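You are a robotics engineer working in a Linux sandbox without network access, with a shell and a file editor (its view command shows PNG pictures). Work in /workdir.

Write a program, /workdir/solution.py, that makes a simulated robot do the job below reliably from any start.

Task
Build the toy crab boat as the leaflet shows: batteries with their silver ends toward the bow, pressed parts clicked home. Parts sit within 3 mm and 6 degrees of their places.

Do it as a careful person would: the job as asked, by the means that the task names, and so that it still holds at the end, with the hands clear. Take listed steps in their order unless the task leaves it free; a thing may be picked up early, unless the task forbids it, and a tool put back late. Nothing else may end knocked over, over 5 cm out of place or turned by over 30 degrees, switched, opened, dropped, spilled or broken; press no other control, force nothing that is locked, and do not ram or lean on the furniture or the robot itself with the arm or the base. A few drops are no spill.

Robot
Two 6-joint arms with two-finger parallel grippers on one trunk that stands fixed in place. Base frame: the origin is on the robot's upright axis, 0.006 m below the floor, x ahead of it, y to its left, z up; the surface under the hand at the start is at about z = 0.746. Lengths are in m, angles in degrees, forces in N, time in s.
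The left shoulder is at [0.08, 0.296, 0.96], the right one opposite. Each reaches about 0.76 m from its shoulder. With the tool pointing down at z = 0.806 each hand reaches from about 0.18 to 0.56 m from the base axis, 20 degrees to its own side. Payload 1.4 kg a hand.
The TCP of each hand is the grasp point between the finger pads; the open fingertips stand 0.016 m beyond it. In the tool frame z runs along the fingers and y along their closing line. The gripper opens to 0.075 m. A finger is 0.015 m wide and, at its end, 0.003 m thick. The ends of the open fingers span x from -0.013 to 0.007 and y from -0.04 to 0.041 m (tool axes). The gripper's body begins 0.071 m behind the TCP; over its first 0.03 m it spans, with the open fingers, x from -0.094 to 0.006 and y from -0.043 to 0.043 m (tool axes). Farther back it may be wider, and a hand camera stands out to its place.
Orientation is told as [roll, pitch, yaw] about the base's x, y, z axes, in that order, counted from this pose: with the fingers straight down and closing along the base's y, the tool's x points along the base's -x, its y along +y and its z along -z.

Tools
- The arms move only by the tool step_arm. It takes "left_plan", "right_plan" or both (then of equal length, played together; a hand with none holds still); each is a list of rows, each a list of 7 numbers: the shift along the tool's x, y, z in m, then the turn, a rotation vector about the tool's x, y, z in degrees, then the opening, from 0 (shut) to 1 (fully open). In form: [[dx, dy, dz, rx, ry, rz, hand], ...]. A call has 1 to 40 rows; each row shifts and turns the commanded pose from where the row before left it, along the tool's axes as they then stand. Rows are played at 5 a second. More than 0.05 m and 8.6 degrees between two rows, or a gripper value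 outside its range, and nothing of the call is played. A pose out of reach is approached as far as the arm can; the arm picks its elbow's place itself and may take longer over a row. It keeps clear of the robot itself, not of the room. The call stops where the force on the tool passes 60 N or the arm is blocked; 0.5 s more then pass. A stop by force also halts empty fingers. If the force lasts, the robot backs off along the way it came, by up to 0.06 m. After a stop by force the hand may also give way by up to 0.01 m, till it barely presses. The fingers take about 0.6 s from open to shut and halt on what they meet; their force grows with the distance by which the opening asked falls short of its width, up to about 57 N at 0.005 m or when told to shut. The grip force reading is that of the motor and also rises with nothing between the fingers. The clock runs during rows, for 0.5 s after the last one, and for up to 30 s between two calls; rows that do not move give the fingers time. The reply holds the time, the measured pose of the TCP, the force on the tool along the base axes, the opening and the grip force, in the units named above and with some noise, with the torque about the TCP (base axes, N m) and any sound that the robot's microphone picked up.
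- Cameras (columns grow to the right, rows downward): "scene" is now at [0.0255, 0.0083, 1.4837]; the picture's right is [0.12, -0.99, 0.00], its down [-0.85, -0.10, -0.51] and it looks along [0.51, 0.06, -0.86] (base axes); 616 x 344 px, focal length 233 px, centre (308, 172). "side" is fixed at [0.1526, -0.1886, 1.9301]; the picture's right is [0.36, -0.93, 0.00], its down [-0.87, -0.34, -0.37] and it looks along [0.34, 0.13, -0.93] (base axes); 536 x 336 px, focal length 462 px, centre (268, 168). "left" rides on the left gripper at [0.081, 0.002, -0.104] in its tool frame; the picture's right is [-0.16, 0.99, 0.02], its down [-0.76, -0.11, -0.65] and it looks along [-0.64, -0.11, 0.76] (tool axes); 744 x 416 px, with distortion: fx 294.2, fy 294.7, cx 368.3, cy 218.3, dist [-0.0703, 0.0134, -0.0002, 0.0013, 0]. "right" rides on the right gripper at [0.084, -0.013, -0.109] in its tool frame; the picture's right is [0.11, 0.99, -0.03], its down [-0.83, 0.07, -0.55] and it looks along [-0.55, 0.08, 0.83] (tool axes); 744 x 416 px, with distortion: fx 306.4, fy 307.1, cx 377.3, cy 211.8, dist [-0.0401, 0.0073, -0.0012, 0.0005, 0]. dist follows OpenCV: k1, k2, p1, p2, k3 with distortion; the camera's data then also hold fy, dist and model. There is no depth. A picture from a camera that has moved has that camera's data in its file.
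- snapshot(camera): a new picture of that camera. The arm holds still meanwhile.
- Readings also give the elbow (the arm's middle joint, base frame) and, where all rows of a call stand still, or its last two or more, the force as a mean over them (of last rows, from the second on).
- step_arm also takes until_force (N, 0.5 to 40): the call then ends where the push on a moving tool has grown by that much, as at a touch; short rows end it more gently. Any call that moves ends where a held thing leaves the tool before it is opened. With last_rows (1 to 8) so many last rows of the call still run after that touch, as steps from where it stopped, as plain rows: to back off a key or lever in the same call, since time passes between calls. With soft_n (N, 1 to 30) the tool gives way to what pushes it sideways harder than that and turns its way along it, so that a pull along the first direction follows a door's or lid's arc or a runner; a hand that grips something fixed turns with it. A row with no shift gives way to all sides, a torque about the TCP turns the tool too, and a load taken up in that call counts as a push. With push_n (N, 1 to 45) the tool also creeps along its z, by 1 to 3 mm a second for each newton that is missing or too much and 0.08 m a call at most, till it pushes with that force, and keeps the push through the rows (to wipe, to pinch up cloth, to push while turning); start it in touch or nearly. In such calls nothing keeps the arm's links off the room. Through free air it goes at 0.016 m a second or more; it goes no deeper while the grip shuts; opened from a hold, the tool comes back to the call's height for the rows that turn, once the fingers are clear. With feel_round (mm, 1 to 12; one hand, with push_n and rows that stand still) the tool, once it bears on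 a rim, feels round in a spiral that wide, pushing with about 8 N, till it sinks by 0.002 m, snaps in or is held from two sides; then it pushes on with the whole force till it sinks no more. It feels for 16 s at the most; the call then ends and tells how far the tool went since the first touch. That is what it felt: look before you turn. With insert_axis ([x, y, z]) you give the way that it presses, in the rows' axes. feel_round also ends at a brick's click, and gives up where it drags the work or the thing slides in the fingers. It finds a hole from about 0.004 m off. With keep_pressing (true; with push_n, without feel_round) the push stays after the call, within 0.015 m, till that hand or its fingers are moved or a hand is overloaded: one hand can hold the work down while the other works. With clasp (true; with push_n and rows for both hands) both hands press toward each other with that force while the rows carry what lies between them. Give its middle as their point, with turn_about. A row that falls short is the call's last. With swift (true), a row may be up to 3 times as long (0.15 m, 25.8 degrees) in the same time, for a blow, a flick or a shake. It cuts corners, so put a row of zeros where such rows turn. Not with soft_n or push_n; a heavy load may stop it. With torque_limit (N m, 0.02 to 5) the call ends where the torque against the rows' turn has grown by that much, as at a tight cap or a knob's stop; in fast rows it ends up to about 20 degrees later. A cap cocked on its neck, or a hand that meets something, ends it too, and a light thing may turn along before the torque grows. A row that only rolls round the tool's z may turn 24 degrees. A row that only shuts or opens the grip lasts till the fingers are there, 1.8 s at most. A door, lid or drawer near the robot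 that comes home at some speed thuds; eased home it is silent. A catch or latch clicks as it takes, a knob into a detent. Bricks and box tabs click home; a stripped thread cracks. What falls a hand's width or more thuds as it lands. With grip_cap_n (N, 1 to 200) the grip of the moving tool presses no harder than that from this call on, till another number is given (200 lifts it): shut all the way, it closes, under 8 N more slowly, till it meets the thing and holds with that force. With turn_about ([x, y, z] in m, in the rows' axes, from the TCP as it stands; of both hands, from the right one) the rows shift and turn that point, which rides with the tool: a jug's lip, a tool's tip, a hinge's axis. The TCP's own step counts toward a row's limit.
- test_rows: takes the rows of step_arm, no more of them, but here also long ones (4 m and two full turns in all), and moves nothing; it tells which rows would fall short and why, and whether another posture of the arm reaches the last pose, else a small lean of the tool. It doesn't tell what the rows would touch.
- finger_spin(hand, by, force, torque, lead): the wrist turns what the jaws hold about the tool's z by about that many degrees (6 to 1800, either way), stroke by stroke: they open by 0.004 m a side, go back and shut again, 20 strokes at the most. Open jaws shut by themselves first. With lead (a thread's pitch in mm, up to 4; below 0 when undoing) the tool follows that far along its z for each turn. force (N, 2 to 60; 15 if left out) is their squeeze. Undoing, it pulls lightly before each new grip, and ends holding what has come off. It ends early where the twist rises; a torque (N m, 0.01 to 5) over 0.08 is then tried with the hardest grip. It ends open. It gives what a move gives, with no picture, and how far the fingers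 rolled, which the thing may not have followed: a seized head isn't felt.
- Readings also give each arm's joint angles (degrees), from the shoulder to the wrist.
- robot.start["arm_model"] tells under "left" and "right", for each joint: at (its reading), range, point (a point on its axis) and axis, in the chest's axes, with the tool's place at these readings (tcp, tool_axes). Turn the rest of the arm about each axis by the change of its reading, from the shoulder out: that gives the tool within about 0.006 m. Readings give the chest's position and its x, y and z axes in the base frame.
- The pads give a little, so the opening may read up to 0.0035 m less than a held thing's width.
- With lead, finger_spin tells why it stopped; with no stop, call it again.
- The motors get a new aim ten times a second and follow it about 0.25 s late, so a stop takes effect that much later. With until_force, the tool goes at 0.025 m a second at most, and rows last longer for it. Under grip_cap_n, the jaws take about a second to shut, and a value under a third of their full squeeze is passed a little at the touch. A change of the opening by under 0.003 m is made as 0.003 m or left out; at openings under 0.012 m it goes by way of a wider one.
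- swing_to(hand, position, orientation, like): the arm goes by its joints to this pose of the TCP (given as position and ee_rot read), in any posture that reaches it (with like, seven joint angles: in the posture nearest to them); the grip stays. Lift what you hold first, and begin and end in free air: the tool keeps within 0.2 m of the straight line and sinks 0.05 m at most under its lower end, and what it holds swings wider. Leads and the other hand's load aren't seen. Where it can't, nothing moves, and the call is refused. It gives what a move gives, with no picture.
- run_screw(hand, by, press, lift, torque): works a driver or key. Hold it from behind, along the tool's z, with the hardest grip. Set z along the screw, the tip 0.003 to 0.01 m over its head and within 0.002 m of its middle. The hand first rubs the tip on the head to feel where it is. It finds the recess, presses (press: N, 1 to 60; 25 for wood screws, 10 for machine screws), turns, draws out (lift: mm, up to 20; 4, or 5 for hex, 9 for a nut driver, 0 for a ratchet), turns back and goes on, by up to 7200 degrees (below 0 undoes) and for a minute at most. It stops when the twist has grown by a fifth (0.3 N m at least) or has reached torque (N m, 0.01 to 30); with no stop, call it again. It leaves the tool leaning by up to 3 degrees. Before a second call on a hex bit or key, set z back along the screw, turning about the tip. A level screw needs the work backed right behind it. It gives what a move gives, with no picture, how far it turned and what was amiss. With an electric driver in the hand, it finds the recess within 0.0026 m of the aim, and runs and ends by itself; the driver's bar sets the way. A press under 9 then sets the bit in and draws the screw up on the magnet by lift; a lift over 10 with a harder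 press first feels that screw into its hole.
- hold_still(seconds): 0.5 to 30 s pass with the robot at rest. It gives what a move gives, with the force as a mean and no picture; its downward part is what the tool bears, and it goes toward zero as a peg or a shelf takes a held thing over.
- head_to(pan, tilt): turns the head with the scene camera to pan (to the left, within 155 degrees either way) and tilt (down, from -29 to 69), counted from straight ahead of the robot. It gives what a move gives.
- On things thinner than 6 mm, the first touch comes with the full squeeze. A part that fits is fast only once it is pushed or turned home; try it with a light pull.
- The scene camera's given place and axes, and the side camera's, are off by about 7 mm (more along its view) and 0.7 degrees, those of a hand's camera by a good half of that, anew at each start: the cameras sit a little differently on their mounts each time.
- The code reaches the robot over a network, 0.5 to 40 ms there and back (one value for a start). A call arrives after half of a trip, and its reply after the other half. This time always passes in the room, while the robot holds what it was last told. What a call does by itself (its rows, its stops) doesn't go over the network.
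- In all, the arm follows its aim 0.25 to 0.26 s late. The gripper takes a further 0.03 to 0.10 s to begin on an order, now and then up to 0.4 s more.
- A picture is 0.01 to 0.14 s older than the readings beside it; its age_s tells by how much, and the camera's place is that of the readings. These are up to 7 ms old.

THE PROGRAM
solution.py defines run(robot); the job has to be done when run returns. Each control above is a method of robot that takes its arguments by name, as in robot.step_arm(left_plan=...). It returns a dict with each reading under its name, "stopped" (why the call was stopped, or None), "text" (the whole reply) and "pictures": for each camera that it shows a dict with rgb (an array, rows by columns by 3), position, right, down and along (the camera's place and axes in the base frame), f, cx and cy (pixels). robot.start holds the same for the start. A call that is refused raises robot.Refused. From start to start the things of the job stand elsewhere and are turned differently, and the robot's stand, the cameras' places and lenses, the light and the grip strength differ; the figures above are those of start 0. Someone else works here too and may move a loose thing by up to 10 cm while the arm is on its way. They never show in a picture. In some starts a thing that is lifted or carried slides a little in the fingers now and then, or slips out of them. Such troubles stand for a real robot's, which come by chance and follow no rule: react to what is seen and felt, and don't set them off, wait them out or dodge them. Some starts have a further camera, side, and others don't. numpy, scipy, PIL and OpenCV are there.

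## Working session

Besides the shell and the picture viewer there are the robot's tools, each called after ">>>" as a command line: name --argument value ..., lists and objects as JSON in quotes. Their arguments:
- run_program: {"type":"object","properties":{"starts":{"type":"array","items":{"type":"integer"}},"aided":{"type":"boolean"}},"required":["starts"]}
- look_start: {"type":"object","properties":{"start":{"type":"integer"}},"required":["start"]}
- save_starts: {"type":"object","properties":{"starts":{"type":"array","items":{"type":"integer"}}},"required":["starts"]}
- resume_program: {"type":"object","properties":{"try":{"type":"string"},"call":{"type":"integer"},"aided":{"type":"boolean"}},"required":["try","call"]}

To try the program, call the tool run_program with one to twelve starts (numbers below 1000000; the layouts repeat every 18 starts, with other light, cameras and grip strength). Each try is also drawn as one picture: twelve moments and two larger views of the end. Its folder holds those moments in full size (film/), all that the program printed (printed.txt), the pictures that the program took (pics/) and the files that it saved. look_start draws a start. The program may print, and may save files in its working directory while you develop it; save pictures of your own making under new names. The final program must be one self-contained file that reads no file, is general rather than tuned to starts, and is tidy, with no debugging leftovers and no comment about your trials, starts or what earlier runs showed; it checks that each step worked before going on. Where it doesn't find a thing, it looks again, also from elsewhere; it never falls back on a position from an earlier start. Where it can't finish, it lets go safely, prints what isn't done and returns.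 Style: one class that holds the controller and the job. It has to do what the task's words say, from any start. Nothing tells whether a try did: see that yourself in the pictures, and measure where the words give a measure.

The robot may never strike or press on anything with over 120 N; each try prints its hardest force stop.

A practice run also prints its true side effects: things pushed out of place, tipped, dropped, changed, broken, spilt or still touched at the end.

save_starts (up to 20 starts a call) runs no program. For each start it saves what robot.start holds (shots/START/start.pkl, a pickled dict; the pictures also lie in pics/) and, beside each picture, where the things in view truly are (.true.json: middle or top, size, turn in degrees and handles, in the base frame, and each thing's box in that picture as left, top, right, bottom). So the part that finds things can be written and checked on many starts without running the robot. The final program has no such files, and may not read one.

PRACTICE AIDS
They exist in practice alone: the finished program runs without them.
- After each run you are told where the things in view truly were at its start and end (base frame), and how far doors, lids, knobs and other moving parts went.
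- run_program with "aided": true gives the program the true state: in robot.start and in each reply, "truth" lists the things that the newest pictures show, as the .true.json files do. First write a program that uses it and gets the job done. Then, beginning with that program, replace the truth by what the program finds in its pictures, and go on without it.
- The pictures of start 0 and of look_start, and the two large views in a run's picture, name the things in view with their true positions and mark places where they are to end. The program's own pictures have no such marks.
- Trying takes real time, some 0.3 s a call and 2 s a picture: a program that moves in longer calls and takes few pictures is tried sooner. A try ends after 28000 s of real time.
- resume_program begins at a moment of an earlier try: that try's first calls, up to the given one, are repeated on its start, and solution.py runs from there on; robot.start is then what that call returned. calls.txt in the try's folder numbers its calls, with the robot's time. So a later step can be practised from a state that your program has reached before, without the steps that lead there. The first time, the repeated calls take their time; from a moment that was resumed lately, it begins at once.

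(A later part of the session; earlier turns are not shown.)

```bash
cd /workdir; cat src/60_control.py src/62_look.py
```

```text
# ---------------------------------------------------------------- the controller and the job

PARKED = (40, -10, 90, 70, 0, 0)
FULL_OPENING = 75


class BoatBuilder:
    """Surveys the table, then fetches and fits the parts in the leaflet's order."""

    def __init__(self, robot):
        self.robot, self.rng = robot, np.random.default_rng(0)
        self.arms = {hand: Record(hand=hand, faults=FAULT_MEAN, asked=FULL_OPENING, held=None, grasp=None)
                     for hand in SIDE}
        self.level, self.clicks = np.eye(4), 0
        self.read(robot.start)
        for arm in self.arms.values():
            arm.aim, arm.extra_lead = arm.joints, np.zeros((2, 6))
            arm.lens = new_view(robot.start["pictures"][arm.hand])

    # ------------------------------------------------------------ talking to the robot

    def read(self, reply):
        """Takes in a reply; the tool's pose sharpens the rounded joint angles."""
        self.reply = reply
        self.clicks += len(re.findall(r"heard:.*(?:click|snap)", reply["text"]))
        for hand, arm in self.arms.items():
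            given, side = np.array(reply[hand + "_joint angles"]), SIDE[hand]
            joints = (given[[0, 1, 3, 4, 5, 6]] - (0, 0, 0, 0, 90, 0)) * (-side, 1, 1, 1, side, side)
            rot = Rotation.from_euler("xyz", reply[hand + "_ee_rot"], degrees=True).as_matrix() @ TOOL[:3, :3]
            frames = arm_frames(arm_root(hand), joints)
            off = np.r_[1000 * np.array(reply[hand + "_position"]) - frames[6, :3, 3],
                        six_of(pose(rot) @ inverse(frames[6]))[3:]]
            weight = np.repeat([1, 57], 3)
            rows = jacobian(frames, frames[6, :3, 3]) * weight[:, None]
            arm.joints = joints + np.linalg.solve(rows.T @ rows + np.eye(6), rows.T @ (off * weight))
            arm.opening, arm.squeeze = 1000 * reply[hand + "_opening"], reply[hand + "_grasp_force"]
            arm.force = np.array(reply[hand + "_contact_force"])

    def swing(self, arm, joints):
        """Goes by the joints through free air; afterwards the arm's aim is known exactly."""
        tool = tool_pose(arm_root(arm.hand), joints)
        angles = Rotation.from_matrix(tool[:3, :3] @ TOOL[:3, :3]).as_euler("xyz", degrees=True)
        self.read(self.robot.swing_to(hand=arm.hand, position=(tool[:3, 3] / 1000).tolist(), orientation=angles.tolist()))
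        arm.aim = np.array(joints, float)

    def play(self, arm, aims, **options):
        """Gives the motors one aim after the other; tells whether all were played."""
        aims = in_steps(np.vstack([arm.aim, aims]), 45, 8)
        for first in range(0, len(aims), 40):
            chunk = np.vstack([arm.aim, aims[first:first + 40]])
            tools = tool_pose(arm_root(arm.hand), chunk)
            steps = six_of(inverse(tools[:-1]) @ tools[1:])
            rows = np.c_[steps[:, :3] / 1000, np.degrees(steps[:, 3:]), np.full(len(steps), arm.asked / FULL_OPENING)]
            self.read(self.robot.step_arm(**{arm.hand + "_plan": rows.tolist()}, **options))
            arm.aim = chunk[-1]
            if self.reply["stopped"] or "out of reach" in self.reply["text"]:
                self.swing(arm, np.clip(arm.joints, JOINT_LOW, JOINT_HIGH))
                return False
        return True

    # ------------------------------------------------------------ moving

    def posture(self, arm):
        """Where the arm's links truly stand."""
        return true_joints(arm.joints, np.tanh((arm.aim - arm.joints) / 0.3), arm.faults)

    def tool(self, arm):
        return tool_pose(arm.root, self.posture(arm))

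    def aims_for(self, arm, postures, ways):
        """The aims that bring the links to postures, with the joints sliding the given ways."""
        joints = 2 * postures - true_joints(postures, 0.9 * ways, arm.faults)
        return joints + friction_lead(joints, ways)

    def glide(self, arm, postures, pace=40, **options):
        """Goes through postures at so many millimetres a row, leading each joint by its friction."""
        way = in_steps(np.vstack([self.posture(arm), postures]), pace / 8, min(pace / 5, 7) / 8)
        gone = np.arange(4, len(way) - 5, 8).tolist() + [max(len(way) - back, 0) for back in (4, 1, 1, 1)]
        way = np.vstack([self.posture(arm), way[gone]])
        ways, sliding = [], np.clip((arm.aim - arm.joints) / abs(friction_lead(arm.joints, 1)), -1, 1)
        for change in np.diff(way, axis=0):
            sliding = np.clip(sliding + change / 0.15, -1, 1)
            ways.append(sliding)
        return self.play(arm, self.aims_for(arm, way[1:], np.array(ways)), **options)

    def slide(self, arm, tool, pace=12, **options):
        """Goes straight to a tool pose."""
        start = self.tool(arm)
        tools = start @ nudge(np.linspace(0, 1, 7)[1:, None] * six_of(inverse(start) @ tool))
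        postures = np.clip(solve_arm(arm.root, tools), JOINT_LOW - 2 + arm.faults[0], JOINT_HIGH + 2 + arm.faults[0])
        return self.glide(arm, postures, pace, **options)

    def obstacles(self, arm, *without):
        """What an arm has to keep clear of."""
        return obstacles_of(self.others(arm.held, *without) + [self.trunk] + self.bodies_of(self.arms[OTHER[arm.hand]]))

    def bodies_of(self, arm, own=False):
        return arm_bodies(arm_frames(arm.root, self.posture(arm)), arm.opening, arm.mount, own)

    def scene(self):
        return [thing for thing in self.things if thing.pose is not None]

    def travel(self, arm, goal):
        """Goes round the obstacles to a posture; tells whether it got there."""
        way = find_way(arm, self.obstacles(arm), self.posture(arm), goal, max(arm.opening, arm.asked), self.rng)
        return way is not None and self.glide(arm, np.repeat(way[1:], 8, 0)[:-7], 30 if arm.held else 40)

    def settle(self, arm, target, offset, allowed, tries=10):
        """Steps single joints till the tool's pose times offset is at target.

        allowed weighs the miss (shift and turn along the room's axes) so that a length of one is near enough.
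        Joints stick and then jump, so the set of them is moved that is likeliest to end close."""
        least, noise = np.array([.15, .45, .25, .35, .1, .12]), np.array([.08, .2, .15, .17, .07, .09])
        for attempt in range(tries + 1):
            frames = arm_frames(arm.root, self.posture(arm))
            now = frames[6] @ offset
            miss = allowed @ np.r_[target[:3, 3] - now[:3, 3], six_of(target @ inverse(now))[3:]]
            if length(miss) < 1 + 0.06 * attempt or attempt == tries:
                return length(miss)
            effect = allowed @ jacobian(frames, now[:3, 3])
            moving = np.array(list(itertools.product((0, 1), repeat=6))[1:])
            steps = np.linalg.pinv(np.concatenate([effect * moving[:, None], np.tile(np.eye(6) / 4, (63, 1, 1))], 1))
            steps = moving * (steps[..., :len(miss)] @ miss)
            steps = np.sign(steps) * np.maximum(abs(steps), least)
            cost = length(steps @ effect.T - miss) ** 2 + moving @ (length(effect.T) * noise) ** 2 / 3 + length(steps) ** 2 / 8
            change, before = steps[cost.argmin()], arm.joints
            way, side = np.sign(change), ((change > 0).astype(int), np.arange(6))
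            lead, rest = friction_lead(before, way), friction_lead(before, 0)
            kept = np.clip(arm.aim - before, *(friction_lead(before, way) for way in (-0.75, 0.75)))
            aim = before + np.where(way, change + lead + way * arm.extra_lead[side], kept)
            self.play(arm, [before + np.where(way, (lead + rest) / 2, kept), aim, aim])
            short = way * (before + change - arm.joints)
            arm.extra_lead[side] = np.clip(arm.extra_lead[side] + 0.4 * np.clip(short, -0.4, 0.4), -0.4, 0.8)
    # ------------------------------------------------------------ looking

    def look(self, arm):
        """A picture from an arm's camera, with the pose that the calibrated arm gives it."""
        view = new_view(self.robot.snapshot(camera=arm.hand)["pictures"][arm.hand])
        frames = arm_frames(arm.root, self.posture(arm))
        view.pose = frames[6] @ arm.mount
        outward = np.r_[unit((frames[3] - frames[1])[:3, 3]) @ view.pose[:3, :3], 0, 0, 0] * reach_doubt(arm.joints)
        view.slack = np.diag(np.repeat([0.7, 0.002], 3) ** 2) + np.outer(outward, outward)
        view.robot = [body for one in self.arms.values() for body in self.bodies_of(one, one is arm)]
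        view.white, view.odds = arm.white, arm.odds
        return view

    def park(self, arm):
        parked = mirrored(arm.hand, PARKED)
        return abs(self.posture(arm) - parked).max() < 6 or self.travel(arm, parked)

    def others(self, *without):
        return [thing for thing in self.scene() if not among(thing, without)]

    def look_at(self, points, part, count, distance, views=()):
        """Adds so many pictures of the points to the views, from different sides; the part hides nothing."""
        views = list(views)
        arm = min((arm for arm in self.arms.values() if not arm.held), key=lambda arm: length(points.mean(0) - arm.root[:3, 3]))
        arm.asked = 0
        self.park(self.arms[OTHER[arm.hand]])
        for _ in range(count):
            plan = plan_view(arm, points, self.others(part), self.obstacles(arm), [view.pose[:3, 3] for view in views],
                             distance, self.rng)
            if plan.posture is not None and self.travel(arm, plan.posture):
                views.append(self.look(arm))
        return views

    def search(self, part, views, middle, reach):
        """Seeks a part within reach of a point, however it may lie."""
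        scene = self.others(part)
        for view in views:
            index_colours(view, self.top, scene)
        spots = grid(middle - reach, middle + reach, 12 if part.kind in BIG else 4).reshape(-1, 3)
        spots = spots[inside(self.top, spots) > 0]
        spots[:, 2] = ground_under(spots, [thing for thing in scene if thing.kind != "leaflet"])[0]
        for rests, count, lean in ((part.rests[:2], 8, 0), (part.rests, 20, 10)):
            found = find_thing(views, part, spots, scene, rests, self.rng, count, lean)
            if found and found.score > 0.45:
                break
        return found

    def inspect(self, part, place):
        """Takes two close looks at a place where a part may lie, and fits the part to them."""
        part.pose = place
        views = self.look_at(carry(place, surface_points(part.mesh, 24)[0]), part, 2, 120 + part.mesh.radius)
        found = fitted(views, part, place, self.others(part), 4)
        part.pose, part.sure = found.pose, found.score > 0.42
        return views

    def locate(self, part):
        """Looks where a part should be, and farther and farther round if it isn't there."""
        place, ring = part.pose, turn(Z, np.arange(0, 360, 30))[:, :3, 0]
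        middle, views = carry(place, part.mesh.middle), self.inspect(part, place)
        for reach in (40, 140, 300):
            if not part.sure:
                part.pose = place
                views = self.look_at(middle + 0.6 * reach * ring, part, 1 + reach // 100, 130 + reach / 2, views)
                found = self.search(part, views, middle, reach)
                views += self.inspect(part, found.pose) if found else []
        if not part.sure:
            part.pose = place
        return part.sure

    def refit(self, part, views, spread, base=None, held=False):
        """Fits a part to new pictures, and with it the boat, which lies loose, by the base that the part goes on.

        A held part rides with the first view."""
        bodies, movers = [part], camera_movers(views) + [([part], spread)]
        if held:
            movers[0][0].append(part)
        if base:
            bodies.append(base)
            boat = [thing for thing in self.others(part) if thing.fitted]
            movers.append((boat, upright_spread(boat[0].pose, 2, 0.4, 0.5, 0.7)))
        focus = None if part.kind in BIG else carry(part.pose, part.mesh.middle * (1, 1, 0))
        raised = carry(part.pose, part.mesh.corners)[:, 2].min() > 3
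        reaches = (18, 10, 5, 3)[all(np.trace(view.slack) < 4 for view in views):]
        return fit_edges(views, self.scene() + [TABLE], bodies, movers, reaches, focus=focus, lights=LIGHTS[:4 if raised else 1])
```

```bash
cd /workdir; cat src/64_handle.py src/66_job.py
```

```text
    # ------------------------------------------------------------ handling parts

    def set_fingers(self, arm, opening, **options):
        arm.asked = opening
        self.play(arm, [arm.aim] * 4, **options)

    def holding(self, arm):
        """Whether the hand still has its part; keeps the part's pose up to date."""
        if arm.held:
            arm.held.pose = self.tool(arm) @ arm.grasp
            if arm.opening < min(0.3 * arm.width, 2.5):
                arm.held.sure, arm.held = False, None
        return bool(arm.held)

    def let_go(self, arm, opening):
        """Opens the hand and draws it back along its fingers."""
        self.holding(arm)
        self.set_fingers(arm, min(max(opening, arm.opening + 5), FULL_OPENING))
        arm.held = None
        self.slide(arm, shift(z=2) @ self.tool(arm) @ shift(z=-BACK_OFF))

    def sight(self, arm, part):
        """Fits a part to a picture of the hand that is about to take it; gives its pose as that arm reckons it."""
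        view = self.look(arm)
        reckoned = view.pose
        part.sure = self.refit(part, [view], upright_spread(part.pose, 2, 0.7, 0.7, 4)).scores[0] > 0.33
        return reckoned @ inverse(view.pose) @ part.pose

    def pick(self, part, move):
        """Takes a part as planned, after a last look at it, and lifts it."""
        arm, part.pose = move.arm, move.start
        self.park(self.arms[OTHER[arm.hand]])
        arm.asked = move.openings[0]
        if not self.travel(arm, solve_arm(arm.root, part.pose @ move.grip @ shift(z=-BACK_OFF))):
            return False
        pad = shift(PAD_X, 0, 10)
        for back, loose in ((16, 2.5), (0, 1), (0, 1)):
            if back or reach_doubt(arm.joints) > 1:
                reckoned = self.sight(arm, part)
                far, turned = apart(part.pose @ move.grip, move.start @ move.grip)
                if back and not (part.sure and far < 8 and turned < 12):
                    part.pose, part.sure = move.start, False
                    return False
            tool = reckoned @ move.grip @ shift(z=-back)
            if apart(tool, self.tool(arm))[0] > 4:
                self.slide(arm, tool)
            self.settle(arm, tool @ pad, pad, np.diag([1, 1, 1, 40, 40, 40]) / loose, 5)
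        grasp = inverse(self.tool(arm)) @ reckoned
        self.set_fingers(arm, 0, grip_cap_n=40)
        if move.centre is not None:
            line, centre = grasp[:3, :3] @ move.grip[:3, 1], carry(grasp, move.centre)
            grasp = pose(at=centre * (1, 0, 1)) @ nudge([0, 0, 0, *np.cross(line, Y)]) @ pose(at=-centre) @ grasp
        arm.held, arm.grasp, arm.width = part, grasp, move.width
        if self.holding(arm) and (move.centre is None or -4.5 < arm.opening - move.width < 2.5):
            self.slide(arm, shift(z=LIFT) @ self.tool(arm))
            if self.holding(arm):
                return True
        part.sure = False
        self.let_go(arm, move.openings[0])
        return False

    def push(self, arm, point, forces, aim=None):
        """Leans on a point that the hand touches with one force after the other, on top of an aim."""
        levers = np.degrees(jacobian(arm_frames(arm.root, self.posture(arm)), point)[:3]) / 1000
        return self.play(arm, (arm.joints if aim is None else aim) + np.array(forces) @ levers / STIFFNESS)

    def set_down(self, part, move):
        """Puts the held part on the table, to be taken again by a better grip."""
        arm, tool = move.arm, move.goal @ inverse(move.arm.grasp)
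        if self.travel(arm, solve_arm(arm.root, shift(z=LIFT) @ tool)) and self.holding(arm):
            self.slide(arm, shift(z=5) @ tool)
            self.settle(arm, shift(z=5) @ move.goal, arm.grasp, np.diag([.2, .2, .4, 50, 50, 10]), 4)
            self.slide(arm, shift(z=-2) @ tool, 4)
            self.push(arm, move.goal[:3, 3], [0 * Z] * 2)
            self.let_go(arm, min(move.width + 16, FULL_OPENING))
        part.pose = levelled(part, part.pose)

    def line_up(self, arm, part, step):
        """Sees with both cameras how the part lies in the hand; gives its seat as this arm reckons it."""
        views = [self.look(arm), self.look(self.arms[OTHER[arm.hand]])]
        self.holding(arm)
        reckoned, into = views[0].pose, np.kron(np.eye(2), arm.grasp[:3, :3].T)
        spread = into @ np.diag([2, 0.5, 2, *np.radians([1.2, 4, 1.2])]) ** 2 @ into.T
        fit = self.refit(part, views, spread, self.named(step.base), True)
        arm.grasp = arm.mount @ inverse(views[0].pose) @ part.pose
        goals = self.goal_of(step) @ lookalikes(part, 1)
        return reckoned @ inverse(views[0].pose) @ goals[apart(goals, part.pose)[1].argmin()], fit

    def shoulder_arc(self, arm, point, rise):
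        """The turn of the shoulder that raises a point by so much: its degrees and its pose."""
        frames = arm_frames(arm.root, self.posture(arm))
        degrees = rise / jacobian(frames, point)[2, 1]
        return degrees, frames[1] @ turn(Y, degrees) @ inverse(frames[1])

    def hover(self, arm, part, mouth, loose):
        """Settles the held part where the shoulder alone will take it down into its seat's mouth."""
        over = self.shoulder_arc(arm, mouth[:3, 3], 5)[1] @ mouth
        drift = (over - mouth)[:2, 3] / 5
        swing = max(part.mesh.radius * (part.kind != "mast"), 15) / 0.5
        allowed = np.diag([1 / 0.4, 1 / 0.4, 1 / 2.5, max(swing / 3, 30), max(swing / 3, 30), swing]) / loose
        allowed[:2, 2] = -drift * allowed[0, 0]
        return self.settle(arm, over, arm.grasp, allowed)

    def height_over(self, arm, seat):
        return (self.tool(arm) @ arm.grasp - seat)[2, 3]

    def bow(self, arm, point, rise):
        """Raises or lowers a point by the shoulder alone, so that the other joints stay stuck where they are."""
        shoulder, degrees = np.eye(6)[1], self.shoulder_arc(arm, point, rise)[0]
        lead = friction_lead(arm.joints, np.sign(degrees))[1]
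        start = arm.aim * (1 - shoulder) + arm.joints * shoulder
        self.play(arm, start + np.outer(lead + degrees * np.array([0, .25, .5, .75, 1, 1]), shoulder))

    def insert(self, arm, part, step, seat):
        """Lowers the held part from over its seat; tells whether it went in."""
        entry, point = step.entry * self.scale, seat[:3, 3]
        self.bow(arm, point, entry - 4 - self.height_over(arm, seat))
        if self.height_over(arm, seat) > entry - 2:
            self.push(arm, point, np.outer([1, 2, 2], -Z), arm.aim)
        if self.height_over(arm, seat) > entry - 1.5:
            return False
        if self.height_over(arm, seat) > step.drop + 2:
            self.slide(arm, shift(z=step.drop - self.height_over(arm, seat)) @ self.tool(arm), 3)
        return True

    def press_home(self, arm, point):
        """Presses harder and harder, till something clicks."""
        before, aim, last = self.clicks, arm.aim, 0
        for force in (3, 7, 12, 18, 26, 36):
            if self.clicks == before:
                self.push(arm, point, np.outer([*np.linspace(last, force, 4), force], -Z), aim)
                last = force
        self.push(arm, point, np.outer(np.linspace(last, 0, 5), -Z), aim)
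        return self.clicks > before

    def seat(self, part, step, move):
        """Takes the held part to its seat, with the other hand's camera watching, and puts it in."""
        arm, watcher, base = move.arm, self.arms[OTHER[move.arm.hand]], self.named(step.base)
        entry, goal = step.entry * self.scale, shift(z=-step.drop) @ move.goal
        tool = move.goal @ move.grip
        if not (self.travel(arm, solve_arm(arm.root, shift(z=entry + 25) @ tool)) and self.holding(arm)):
            return
        self.slide(arm, shift(z=entry + 12) @ goal @ inverse(arm.grasp))
        self.holding(arm)
        worker = [body for place in (shift(z=entry) @ tool, tool, tool @ shift(z=-BACK_OFF)) for body in
                  arm_bodies(arm_frames(arm.root, solve_arm(arm.root, place)), arm.opening, arm.mount, False)]
        points = surface_points(part.mesh, 40)[0]
        points = carry(shift(z=[0, entry + 5]) @ goal, points[points[:, 2] < 40]).reshape(-1, 3)
        watcher.asked = 0
        plan = plan_view(watcher, points, self.others(part) + worker[:len(worker) // 3], obstacles_of(self.scene() + worker + [self.trunk]),
                         [(tool @ arm.mount)[:3, 3]], 130 + 80 * (part.kind in BIG), self.rng)
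        if plan.posture is not None:
            self.travel(watcher, plan.posture)
        before, seat = self.clicks, goal
        for attempt in range(5):
            for loose in (2, 1, 1, 1)[attempt > 0:]:
                seat, fit = self.line_up(arm, part, step)
                was = self.tool(arm)
                self.hover(arm, part, shift(*self.rng.normal(0, 0.12 * attempt, 2), entry - 0.5) @ seat, loose)
                if loose == 1 and apart(was, self.tool(arm))[0] * reach_doubt(arm.joints) < 4:
                    break
            if self.insert(arm, part, step, seat) or attempt == 4:
                break
            self.bow(arm, seat[:3, 3], 5)
        if step.pressed and self.clicks == before:
            self.park(watcher)
            self.press_home(arm, carry(self.tool(arm), (PAD_X, 0, 8)))
        part.clicked = self.clicks > before
        self.push(arm, seat[:3, 3], [-Z] * 2)
        self.let_go(arm, move.openings[1])
        self.check_seat(part, step, [self.look(one) for one in (arm, watcher)[:2 - step.pressed]])

    def check_seat(self, part, step, views):
        """Sees how a part lies at its seat; it counts as seated unless another pose fits the pictures clearly better."""
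        goals, fits = self.goal_of(step) @ lookalikes(part, 1), []
        goal = inverse(self.goal_of(step)) @ goals[apart(goals, part.pose)[1].argmin()]
        for doubt, spread in ((0, (0.5, 0.4, 0.5, 1)), (0.07, (2, 3, 6, 6))):
            part.pose = self.goal_of(step) @ goal
            fit = self.refit(part, copies(views), upright_spread(part.pose, *spread), self.named(step.base))
            fits.append((fit.scores[0] - doubt, inverse(self.goal_of(step)) @ part.pose))
        score, place = max(fits, key=lambda fit: fit[0])
        part.pose, part.sure = self.goal_of(step) @ place, score > 0.3 or part.clicked
    # ------------------------------------------------------------ the job

    def named(self, kind):
        return next(thing for thing in self.things if thing.kind == kind)

    def goal_of(self, step):
        return self.named(step.base).pose @ pose(at=self.scale * step.at)

    def misfit(self, part, step):
        """How a part lies off its seat: the shift of its middle along the boat's axes, and the turn."""
        poses = inverse(self.goal_of(step)) @ part.pose @ lookalikes(part, 1)
        turns = apart(poses, np.eye(4))[1]
        return carry(poses[turns.argmin()], part.mesh.middle) - part.mesh.middle, turns.min()

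    def plan_stop(self, part, goals, rise, obstacles, limit=np.inf):
        """A move to a free place on the table from which the part can go on to its seat, if it costs less than limit."""
        arms, starts = list(self.arms.values()), part.pose @ lookalikes(part, 10)
        lying = angle(starts[:, None, 2, :3], part.rests[:, 2, :3]).min(0).argmin()
        stops = free_stops(part, part.rests[sorted({0, lying})], self.top, obstacles, self.rng, 200)
        onward = np.minimum(link_costs(arms, part, stops, goals, rise, obstacles), 100 + length(stops[:, :2, 3] - (380, 0)) / 20)
        total, best = onward + link_costs(arms, part, stops, starts, LIFT, obstacles), None
        for number in np.argsort(total)[:8]:
            if total[number] < limit:
                first = best_move(arms, part, part.pose, stops[number] @ lookalikes(part, 10), LIFT, obstacles)
                second = first and best_move(arms, part, first.goal, goals, rise, obstacles)
                if first and first.cost + (second.cost if second else max(onward[number], 100)) < limit:
                    best, limit = first, first.cost + (second.cost if second else max(onward[number], 100))
        return best

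    def plan_fetch(self, part, goals, rise, obstacles):
        """A move by a rough grip to a free place on the table."""
        moves = [plan_snatch(arm, part, obstacles, self.rng) for arm in self.arms.values()]
        move = min(filter(None, moves), key=lambda move: move.cost, default=None)
        if move:
            middle = carry(part.pose, part.mesh.middle)
            rest = shift(-middle[0], -middle[1], -carry(part.pose, part.mesh.corners)[:, 2].min()) @ part.pose
            stops = free_stops(part, rest[None], self.top, obstacles, self.rng, 1500)
            tools = np.array([stops, shift(z=LIFT) @ stops]) @ move.grip
            cost = posture_cost(move.arm, tools).max(0) + posture_cost(move.arm, tools[0] @ shift(z=-BACK_OFF))
            balls = hand_balls(move.arm, move.width + 16, True)
            cost[ball_room(obstacles, shift(z=6) @ tools[0], balls, 6) < 4] = np.inf
            kept = np.flatnonzero(np.isfinite(cost))[:150]
            onward = link_costs(list(self.arms.values()), part, stops[kept], goals, rise, obstacles)
            if len(kept):
                move.goal = stops[kept][(cost[kept] / 3 + np.minimum(onward, 40 + length(stops[kept, :2, 3] - (380, 0)) / 20)).argmin()]
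                return move
        return None

    def fit_part(self, step):
        """Does one step of the leaflet; whatever goes wrong, it looks and goes on from what it sees."""
        part = next(thing for thing in self.things if thing.kind == step.kind and not thing.fitted)
        part.grips = grips_of(part, self.scale, self.arms["left"])
        for _ in range(4):
            if not part.sure and not self.locate(part):
                continue
            off, turned = self.misfit(part, step)
            if length(off) < 2.2 and turned < 4.5:
                part.fitted = True
                return True
            goals, rise = shift(z=step.drop) @ self.goal_of(step) @ lookalikes(part, 10), step.entry + 25
            obstacles = obstacles_of(self.others(part) + [self.trunk])
            direct = best_move(self.arms.values(), part, part.pose, goals, rise, obstacles)
            detour = None
            if not direct or direct.cost > 18:
                detour = self.plan_stop(part, goals, rise, obstacles, 1.15 * direct.cost if direct else np.inf)
            move = detour or direct or self.plan_fetch(part, goals, rise, obstacles)
            if not move:
                return False
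            if self.pick(part, move):
                self.seat(part, step, move) if move is direct else self.set_down(part, move)
        return False
```

```bash
cd /workdir; cat src/50_plan.py
```

```text
# ---------------------------------------------------------------- keeping clear

def finger_balls():
    balls, z = [], 14.5
    while z > FINGER[0, 0]:
        aft, fore, inner, outer = (np.interp(z, FINGER[:, 0], column) for column in FINGER.T[1:])
        radius = max((outer - inner) / 2, 1.4)
        spacing = 1.2 * radius + 2.2
        balls += [(x, inner + radius, z, radius)
                  for x in np.linspace(aft + radius - 1, fore - radius + 0.5, int((fore - aft) / spacing) + 1)]
        z -= spacing
    return np.array(balls)


# Balls are rows of x, y, z and radius.
FINGER_BALLS = finger_balls()
PALM_BALLS = np.array([(x, y, -78, 19) for x in (-77, -55, -33, -11) for y in (-26, 0, 26)]
                      + [(-44, 0, z, 36) for z in (-110, -140, -170)] + [(x, 0, -120, 15) for x in range(10, 91, 20)])
LINK_BALLS = {2: np.array([(x, 0, 60, 44) for x in (50, 100, 150, 200, 245)] + [(0, 0, 0, 50)]),
              3: np.array([(0, 0, -40, 40), (35, 0, -74, 36), (-35, 0, -74, 36)])}
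TRUNK_MESH = mesh_of([block("robot", -40, 0, 320, 800, 700, 900), block("robot", -30, 0, 160, 160, 900, 1550),
                      *[rod("robot", 60, 900, 1020, shift(65, y)) for y in (-300, 300)]])


def obstacles_of(bodies):
    """Search trees of points on the bodies' surfaces, a fine and a coarse one."""
    fine, coarse = [], []
    for body in bodies:
        mesh, plain = body.mesh, body.mesh.paints.max() <= PAINT["robot"]
        if not hasattr(mesh, "dots"):
            mesh.dots = [surface_points(mesh, int(mesh.areas.sum() / (150 if plain else area)) + 9)[0] for area in (2.5, 30)]
        fine.append(carry(body.pose, mesh.dots[0]))
        coarse.append(carry(body.pose, mesh.dots[1]))
    return [cKDTree(np.vstack(points), balanced_tree=False) for points in (fine, coarse)]


def hand_balls(arm, opening, rough=False):
    """The hand, in the tool's frame."""
    finger = FINGER_BALLS + (0, opening / 2, 0, 0)
    if rough:
        finger = np.vstack([finger[finger[:, 3] < 5][::4] + (0, 0, 0, 1), finger[finger[:, 3] >= 5]])
    finger = np.vstack([finger, [(x, opening / 2 + 16, -66, 10) for x in (-84, -57, -31, -4)]])
    return np.vstack([finger, finger * (1, -1, 1, 1), PALM_BALLS, np.r_[carry(arm.mount, (0, 0, -14)), 16]])


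def ball_room(obstacles, poses, balls, enough):
    """For each pose, the least distance of the balls from the table and the obstacles, up to enough."""
    centres, radii = carry(poses, balls[:, :3]), balls[:, 3]
    room = np.minimum((centres[..., 2] - radii + 2 * (radii < 2)).min(-1), enough)
    for low, high in ((25, 60), (5, 25), (0, 5)):
        sized, free = (radii > low) & (radii <= high), room > 0
        if sized.any():
            far = obstacles[low > 0].query(centres[free][:, sized], distance_upper_bound=radii[sized].max() + enough)[0]
            room[free] = np.minimum(room[free], (far - radii[sized]).min(-1))
    return room


def arm_room(arm, obstacles, postures, opening, enough):
    """For each posture, the least distance of an arm and of what it holds from the obstacles, up to enough."""
    frames, balls = arm_frames(arm.root, postures), hand_balls(arm, opening, True)
    if arm.held:
        count = int(np.clip(arm.held.mesh.areas.sum() / 60, 50, 600))
        balls = np.vstack([balls, np.c_[carry(arm.grasp, surface_points(arm.held.mesh, count)[0]), np.full(count, 2)]])
    return np.min([ball_room(obstacles, frames[:, link], some, enough)
                   for link, some in {6: balls, **LINK_BALLS}.items()], 0)


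def find_way(arm, obstacles, start, goal, opening, rng):
    """Postures from start to goal between which the arm can go straight by its joints, or None."""
    ends = np.array([start, goal])
    at_ends, tips = arm_room(arm, obstacles, ends, opening, 30), tool_pose(arm.root, ends)[:, :3, 3]

    def free(one, two, wanted):
        postures = in_steps([one, two], 14, 4)
        gone = length(tool_pose(arm.root, postures)[:, None, :3, 3] - tips)
        needed = np.minimum((0.7 * at_ends - 1 + 0.2 * gone).min(1), wanted)
        return all((arm_room(arm, obstacles, postures[first::4], opening, 30) >= needed[first::4]).all()
                   for first in (2, 0, 1, 3) if first < len(postures))

    for attempt in range(300):
        wanted = max(28 - attempt / 8, 12)
        lifts = np.outer(rng.uniform(0, min(4 * attempt, 45), 2), (0, -1, 0, 0, 0, 0))
        over = ends + lifts + rng.normal(size=(2, 6)) * np.clip(attempt / 4 - 4, 0, 22)
        if attempt % 3 == 2:
            over[:, 3:] = over[rng.integers(2), 3:]
        if (joint_room(over - arm.faults[0]) >= min(0, joint_room(ends - arm.faults[0]).min())).all():
            if free(*over, wanted) and free(start, over[0], wanted) and free(over[1], goal, wanted):
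                return np.array([start, *over, goal]) if attempt else ends
    return None


def posture_cost(arm, tools):
    """How awkward tool poses are for an arm; infinite where they are out of its reach."""
    joints = solve_arm(arm.root, tools) - arm.faults[0]
    room = np.minimum(joint_room(joints), np.minimum(72 - abs(joints[..., 4]), 220 - joints[..., 2] - joints[..., 3]))
    return np.where(room > 1, 24 / (abs(room) + 3) + (joints[..., 4] / 45) ** 4 + reach_doubt(joints), np.inf)


# ---------------------------------------------------------------- grips

def all_round(centre, width, cost=0, ways=range(0, 180, 15)):
    return [(centre, turn(Z, way)[:3, 0], width, cost) for way in ways]


# Where a part can be held: the point between the pads, the closing line, the width, and a cost.
HOLDS = {
    "ballast": [((0, 0, 12), Y, 23.6, 0), ((0, 0, 12), X, 53.6, 0), ((0, 0, 7.6), Z, 15.3, 1)],
    "motor": [((0, 0, 12), Y, 23.6, 0), ((0, 0, 9), Z, 18, 1)],
    "battery": [((0, 0, 0), Y, 13.6, 0), ((0, 0, 0), X, 48.4, 3)],
    "rudder": all_round((0, 0, 34), 13.4, 0, (90,)) + all_round((0, 0, 34), 13.4, 1, (45, 60, 75, 105, 120, 135))
              + [((-20, 0, 27), Y, 3.6, 3), ((-27, 0, 18), Y, 3.6, 4), ((1, 0, 30.2), Z, 23.7, 2)],
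    "deck": [((46.1, 0, 13), X, 49.4, 1), ((32, 0, 13), Y, 43.2, 3), ((-13.1, 0, 16), Y, 46.6, 0)],
    "creel": [((0, 0, 18), Y, 38.4, 0), ((0, 0, 11.5), X, 30, 4)],
    "drum": [((0, 0, 0), X, 17.4, 0)],
    "hatch": all_round((0, 0, 15), 11.6) + [((0, 0, 7), X, 34.1, 3), ((0, 0, 7), Y, 40, 3)],
    "mast": all_round((0, 0, 10), 15.8, 0) + all_round((0, 0, 32), 7.1, 1) + all_round((0, 0, 65), 6.5, 2),
    "ring": [((0, 0, 5.8), X, 35, 0)],
    "wheelhouse": [((0, 0, 33), Y, 50.2, 0), ((0, 0, 33), X, 56.2, 0.5), ((0, 0, 21), Z, 41.8, 2),
                   *[((0, y, 35), Y, 3.3, 3) for y in (-23.4, 23.4)], *[((x, 0, 35), X, 3.3, 3) for x in (-26.4, 26.4)]],
    "roof": all_round((-16.1, 0, 17.5), 11.4, 0.5) + [((0, 0, 8), Y, 55.5, 0)],
    "red light": [((0, 0, 10), X, 12.6, 0)],
    "green light": [((0, 0, 10), X, 12.6, 0)],
    "stack": [((0, 0, 25), X, 21.4, 0)],
}
PAD_X = -2
BACK_OFF = 55


def grips_of(part, scale, arm):
    """The tool poses, in a part's own frame, in which the hand can hold it."""
    body = obstacles_of([Record(mesh=part.mesh, pose=shift(z=1000))])
    depths = np.array([12, 10, 7, 2])
    hands = pairs(pairs(turn(Y, np.arange(0, 360, 5)), twofold(Z)), shift(-PAD_X, 0, -depths))
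    rows = []
    for centre, line, width, cost in HOLDS[part.kind]:
        down = X if line[2] else -Z
        tools = pose(np.stack([np.cross(line, down), line, down], 1), scale * np.array(centre)) @ hands
        fits = np.all([ball_room(body, shift(z=1000) @ tools, hand_balls(arm, scale * width + gap), 2) > least
                       for gap, least in ((3, 0.3), (12, 1))], 0)
        rows += [(tool, scale * width, cost + (depth / 8) ** 2, scale * np.array(centre))
                 for tool, depth in zip(tools[fits], np.resize(depths, len(tools))[fits])]
    return Record(**dict(zip(("tools", "widths", "costs", "centres"), map(np.array, zip(*rows)))))


def grip_options(arm, grips, places, rise, wanted=True):
    """The grips that an arm reaches on a part in any of the places, and can lift it by rise with."""
    upward = places[:, 2, :3] @ grips.tools[:, :3, :3]
    grip, place = np.nonzero((upward[..., 2] < 0.1) & (abs(upward[..., 1]) < 0.62) & np.reshape(wanted, (-1, 1)))
    tools = places[place] @ grips.tools[grip]
    cost = posture_cost(arm, tools) + (angle(tools[:, :3, 2], -Z) / 40) ** 2 + 12 * tools[:, 2, 1] ** 2
    good = np.isfinite(cost)
    ends = np.array([shift(z=rise) @ tools[good], tools[good] @ shift(z=-BACK_OFF)])
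    palm = hand_balls(arm, 30)[-len(PALM_BALLS) - 1:]
    good[good] = np.isfinite(posture_cost(arm, ends)).all(0) & (carry(tools[good], palm[:, :3])[..., 2] > palm[:, 3] + 3).all(1)
    return Record(grip=grip[good], place=places[place[good]], tool=tools[good], cost=cost[good], rise=rise,
                  opening=np.full(good.sum(), np.nan))


def check_option(arm, grips, options, number, obstacles, gaps):
    """Adds to an option's cost how tight it is for the hand, with the best of the gaps beside the part."""
    tool, width = options.tool[number], grips.widths[options.grip[number]]
    room = ball_room(obstacles, shift(z=np.linspace(0, options.rise, 4)) @ tool, hand_balls(arm, width), 12).min()
    best = (np.inf, 0)
    for opening in np.minimum(width + 2 * np.array(gaps), FULL_OPENING) if room > 1.2 else ():
        least = min(room, ball_room(obstacles, tool @ shift(z=[0, -8, -25, -BACK_OFF]), hand_balls(arm, opening), 12).min())
        if least > 1.2:
            best = min(best, (12 / least + 4 * gaps[0] / (opening - width), opening))
    options.cost[number] += best[0]
    options.opening[number] = best[1]


def plan_move(arm, part, start, goals, rise, obstacles, limit=np.inf):
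    """The best way for one arm to take a part from start to one of the goals, if it costs less than limit."""
    grips = part.grips
    take = grip_options(arm, grips, start @ lookalikes(part, 10), LIFT)
    leave = grip_options(arm, grips, goals, rise, np.isin(np.arange(len(grips.costs)), take.grip))
    while len(leave.grip):
        least = np.full((2, len(grips.costs)), np.inf)
        hopes = [options.cost + 3 * np.isnan(options.opening) for options in (take, leave)]
        for row, options, hope in zip(least, (take, leave), hopes):
            np.minimum.at(row, options.grip, hope)
        total = least.sum(0) + grips.costs
        grip = total.argmin()
        if not total[grip] < limit:
            break
        first, second = (np.where(options.grip == grip, hope, np.inf).argmin() for options, hope in zip((take, leave), hopes))
        if np.isnan(leave.opening[second]):
            check_option(arm, grips, leave, second, obstacles, (3.5, 2))
        elif np.isnan(take.opening[first]):
            check_option(arm, grips, take, first, obstacles, (8, 5, 3))
        else:
            return Record(arm=arm, cost=total[grip], start=take.place[first], goal=leave.place[second],
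                          grip=grips.tools[grip], centre=grips.centres[grip], width=grips.widths[grip],
                          openings=(take.opening[first], leave.opening[second]))
    return None


def best_move(arms, part, start, goals, rise, obstacles, limit=np.inf):
    best = None
    for arm in arms:
        best = plan_move(arm, part, start, goals, rise, obstacles, best.cost if best else limit) or best
    return best


def link_costs(arms, part, stops, ends, rise, obstacles):
    """For each stop in the open, about what it costs to move a part between there and one of the ends."""
    grips, costs = part.grips, np.full(len(stops), np.inf)
    for arm in arms:
        options, least = grip_options(arm, grips, ends, rise), np.full(len(grips.costs), np.inf)
        order = np.argsort(options.cost + grips.costs[options.grip])
        for number in np.r_[order[:100], order[100::len(order) // 300 + 1]]:
            if options.cost[number] + 4 < least[options.grip[number]]:
                check_option(arm, grips, options, number, obstacles, (4,))
                least[options.grip[number]] = min(least[options.grip[number]], options.cost[number])
        for number, stop in enumerate(stops if np.isfinite(least).any() else ()):
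            there = grip_options(arm, grips, stop @ lookalikes(part, 20), LIFT, np.isfinite(least))
            costs[number] = np.min(there.cost + (least + grips.costs)[there.grip], initial=costs[number])
    return costs


def free_stops(part, rests, top, obstacles, rng, count):
    """Random poses in which a part can be put down on the table, clear of everything."""
    spots = rng.uniform((250, -480, 0), (600, 480, 0), (30000, 3))
    stops = pose(at=spots) @ turn(Z, rng.uniform(0, 360, len(spots))) @ rests[rng.integers(len(rests), size=len(spots))]
    points, big = surface_points(part.mesh, 150)[0], part.kind in BIG
    stops = stops[inside(top, spots) > 60]
    for some in (points[::25], points):
        placed = carry(stops, some)
        clear = obstacles[1].query(placed * (1, 1, 0.2), distance_upper_bound=18 if big else 35)[0].min(1)
        stops = stops[np.isinf(clear) & (inside(top, placed).min(1) > (-15 if big else 35))][:8 * count]
    return stops[:count]


def reachable_tools(arm, points, rng):
    """Random tool poses that an arm reaches with the end of its pads at each of the points, and their cost."""
    count = len(points)
    outward = heading(points - arm.root[:3, 3]) + rng.normal(0, 30, count)
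    tools = (pose(at=points) @ turn(Z, outward) @ turn(Y, 180 - 70 * np.sqrt(rng.random(count)))
             @ turn(Z, rng.uniform(0, 360, count)) @ shift(-PAD_X, 0, -11))
    cost = posture_cost(arm, tools)
    cost[(carry(tools, PALM_BALLS[:, :3])[..., 2] < PALM_BALLS[:, 3] + 2).any(1)] = np.inf
    return tools[np.isfinite(cost)], cost[np.isfinite(cost)]


def plan_snatch(arm, part, obstacles, rng):
    """A rough grip on a part that lies where no proper one can be had; it will do to carry the part nearer."""
    points, faces = surface_points(part.mesh, int(np.clip(part.mesh.areas.sum() / 3, 800, 3000)))
    normals = part.mesh.normals[faces]
    inner = rng.integers(len(points), size=100000)
    tools, _ = reachable_tools(arm, carry(part.pose, points[inner] - rng.uniform(0, 9, (len(inner), 1)) * normals[inner]), rng)
    found = []
    for tool, half in zip(tools[:4000], itertools.cycle((12, 25, 50))):
        into = inverse(tool) @ part.pose
        x, y, z = carry(into, points).T
        between = (abs(x - PAD_X) < 5) & (abs(y) < half) & (abs(z - 5) < 8)
        if between.sum() < 8:
            continue
        y, facing, on_pad = y[between], normals[between] @ into[1, :3], np.c_[x, z][between]
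        touched = y > y.max() - 0.8, y < y.min() + 0.8
        square = min(facing[touched[0]].max(), -facing[touched[1]].min())
        askew = length(on_pad[touched[0]].mean(0) - on_pad[touched[1]].mean(0)) / (np.ptp(y) + 4)
        if square > 0.75 and np.ptp(y) < 62:
            tool = tool @ shift(y=(y.max() + y.min()) / 2)
            lever = length(carry(inverse(tool) @ part.pose, part.mesh.middle) - (PAD_X, 0, 8))
            found.append((20 * (1 - square) + 3 * askew + 8 * tool[2, 1] ** 2 + lever / 8, tool, np.ptp(y)))
    best, own = None, obstacles_of([part])
    for cost, tool, width in sorted(found, key=lambda option: option[0])[:1200]:
        cost += posture_cost(arm, np.array([tool, shift(z=LIFT) @ tool])).max()
        for opening in np.minimum(width + np.array([10, 18, 28]), FULL_OPENING):
            if cost < (best.cost - 2 if best else np.inf):
                way, balls = tool @ shift(z=[0, -8, -25, -BACK_OFF]), hand_balls(arm, opening)
                room = min(ball_room(obstacles, np.array([*way, shift(z=LIFT) @ tool]), balls, 8).min(),
                           ball_room(own, way, balls, 8).min())
                if room > 1.5 and (not best or cost + 14 / room < best.cost):
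                    best = Record(arm=arm, cost=cost + 14 / room, start=part.pose, grip=inverse(part.pose) @ tool,
                                  centre=None, width=width, openings=(opening, opening))
    return best


def plan_view(arm, points, bodies, obstacles, others, distance, rng):
    """A posture from which an arm's camera sees the points, from another side than the other cameras, or None."""
    count, middle = 12000, points.mean(0)
    toward = unit(rng.normal(size=(count, 3)))
    toward[:, 2] = -abs(toward[:, 2])
    far = distance * rng.uniform(0.8, 2.2, count)
    facing = turn(Z, heading(toward)) @ turn(Y, angle(toward, Z)) @ turn(Z, rng.uniform(0, 360, count))
    aside = rng.uniform((-22, -28), (3, 28), (count, 2))
    cameras = pose(at=middle - far[:, None] * toward) @ facing @ turn(X, aside[:, 0]) @ turn(Y, aside[:, 1])
    tools = cameras @ inverse(arm.mount)
    cost = posture_cost(arm, tools) / 4 + 2 * far / distance + (toward[:, 2] + 0.65) ** 2 * 4 + (toward[:, 2] > -0.25) * 5
    for other in others:
        cost += 4 * (toward @ unit(middle - other)) ** 4
    order = np.argsort(cost)[:min(np.isfinite(cost).sum(), 800)]
    best = Record(cost=np.inf, posture=None)
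    for some in np.array_split(order, 20):
        if not len(some) or cost[some[0]] > best.cost:
            break
        postures = solve_arm(arm.root, tools[some])
        free = arm_room(arm, obstacles, postures, arm.asked, 30) > 24
        for number, posture in zip(some[free], postures[free]):
            view = Record(**vars(arm.lens))
            view.pose, view.robot = cameras[number], arm_bodies(arm_frames(arm.root, posture), arm.asked, arm.mount, True)
            share = in_sight(view, points, bodies, 15).mean()
            if share > 0.2 and cost[number] + 8 * (1 - share) < best.cost:
                best = Record(cost=cost[number] + 8 * (1 - share), posture=posture, arm=arm)
    return best


# ---------------------------------------------------------------- the leaflet's steps

def step(kind, base, at, entry, drop=0, pressed=True):
    """A part, what it sits on and where, how far over its seat it begins to go in, and how far it may sink by itself."""
    return Record(kind=kind, base=base, at=np.array(at), entry=entry, drop=drop, pressed=pressed)


STEPS = [
    step("ballast", "hull", (58.0, 0, 25.5), 5, 2, False),
    step("motor", "hull", (-122.2, 0, 25.5), 5),
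    step("battery", "hull", (-66.2, 0, 36), 11.4),
    step("battery", "hull", (-6.1, 0, 36), 11.4),
    step("rudder", "hull", (-190.5, 0, 22.1), 19),
    step("deck", "hull", (0, 0, 69.4), 7.6),
    step("creel", "deck", (-96.2, 0, 4.2), 5.4, 1),
    step("creel", "deck", (-136.3, 0, 4.2), 5.4, 1),
    step("drum", "deck", (-13.1, 0, 19.5), 7),
    step("hatch", "deck", (-54.1, 0, 5.3), 5.7),
    step("ring", "deck", (124.2, 0, 4.2), 15, 4),
    step("mast", "deck", (94.1, 0, 4.2), 12),
    step("wheelhouse", "deck", (46.1, 0, 4.2), 13),
    step("roof", "wheelhouse", (0, 0, 35.3), 6.5),
    step("red light", "roof", (20.1, 18, 10.2), 8.3),
    step("green light", "roof", (20.1, -18, 10.2), 8.3),
    step("stack", "roof", (-16.1, 0, 10.2), 12),
]
LIFT = 40
```

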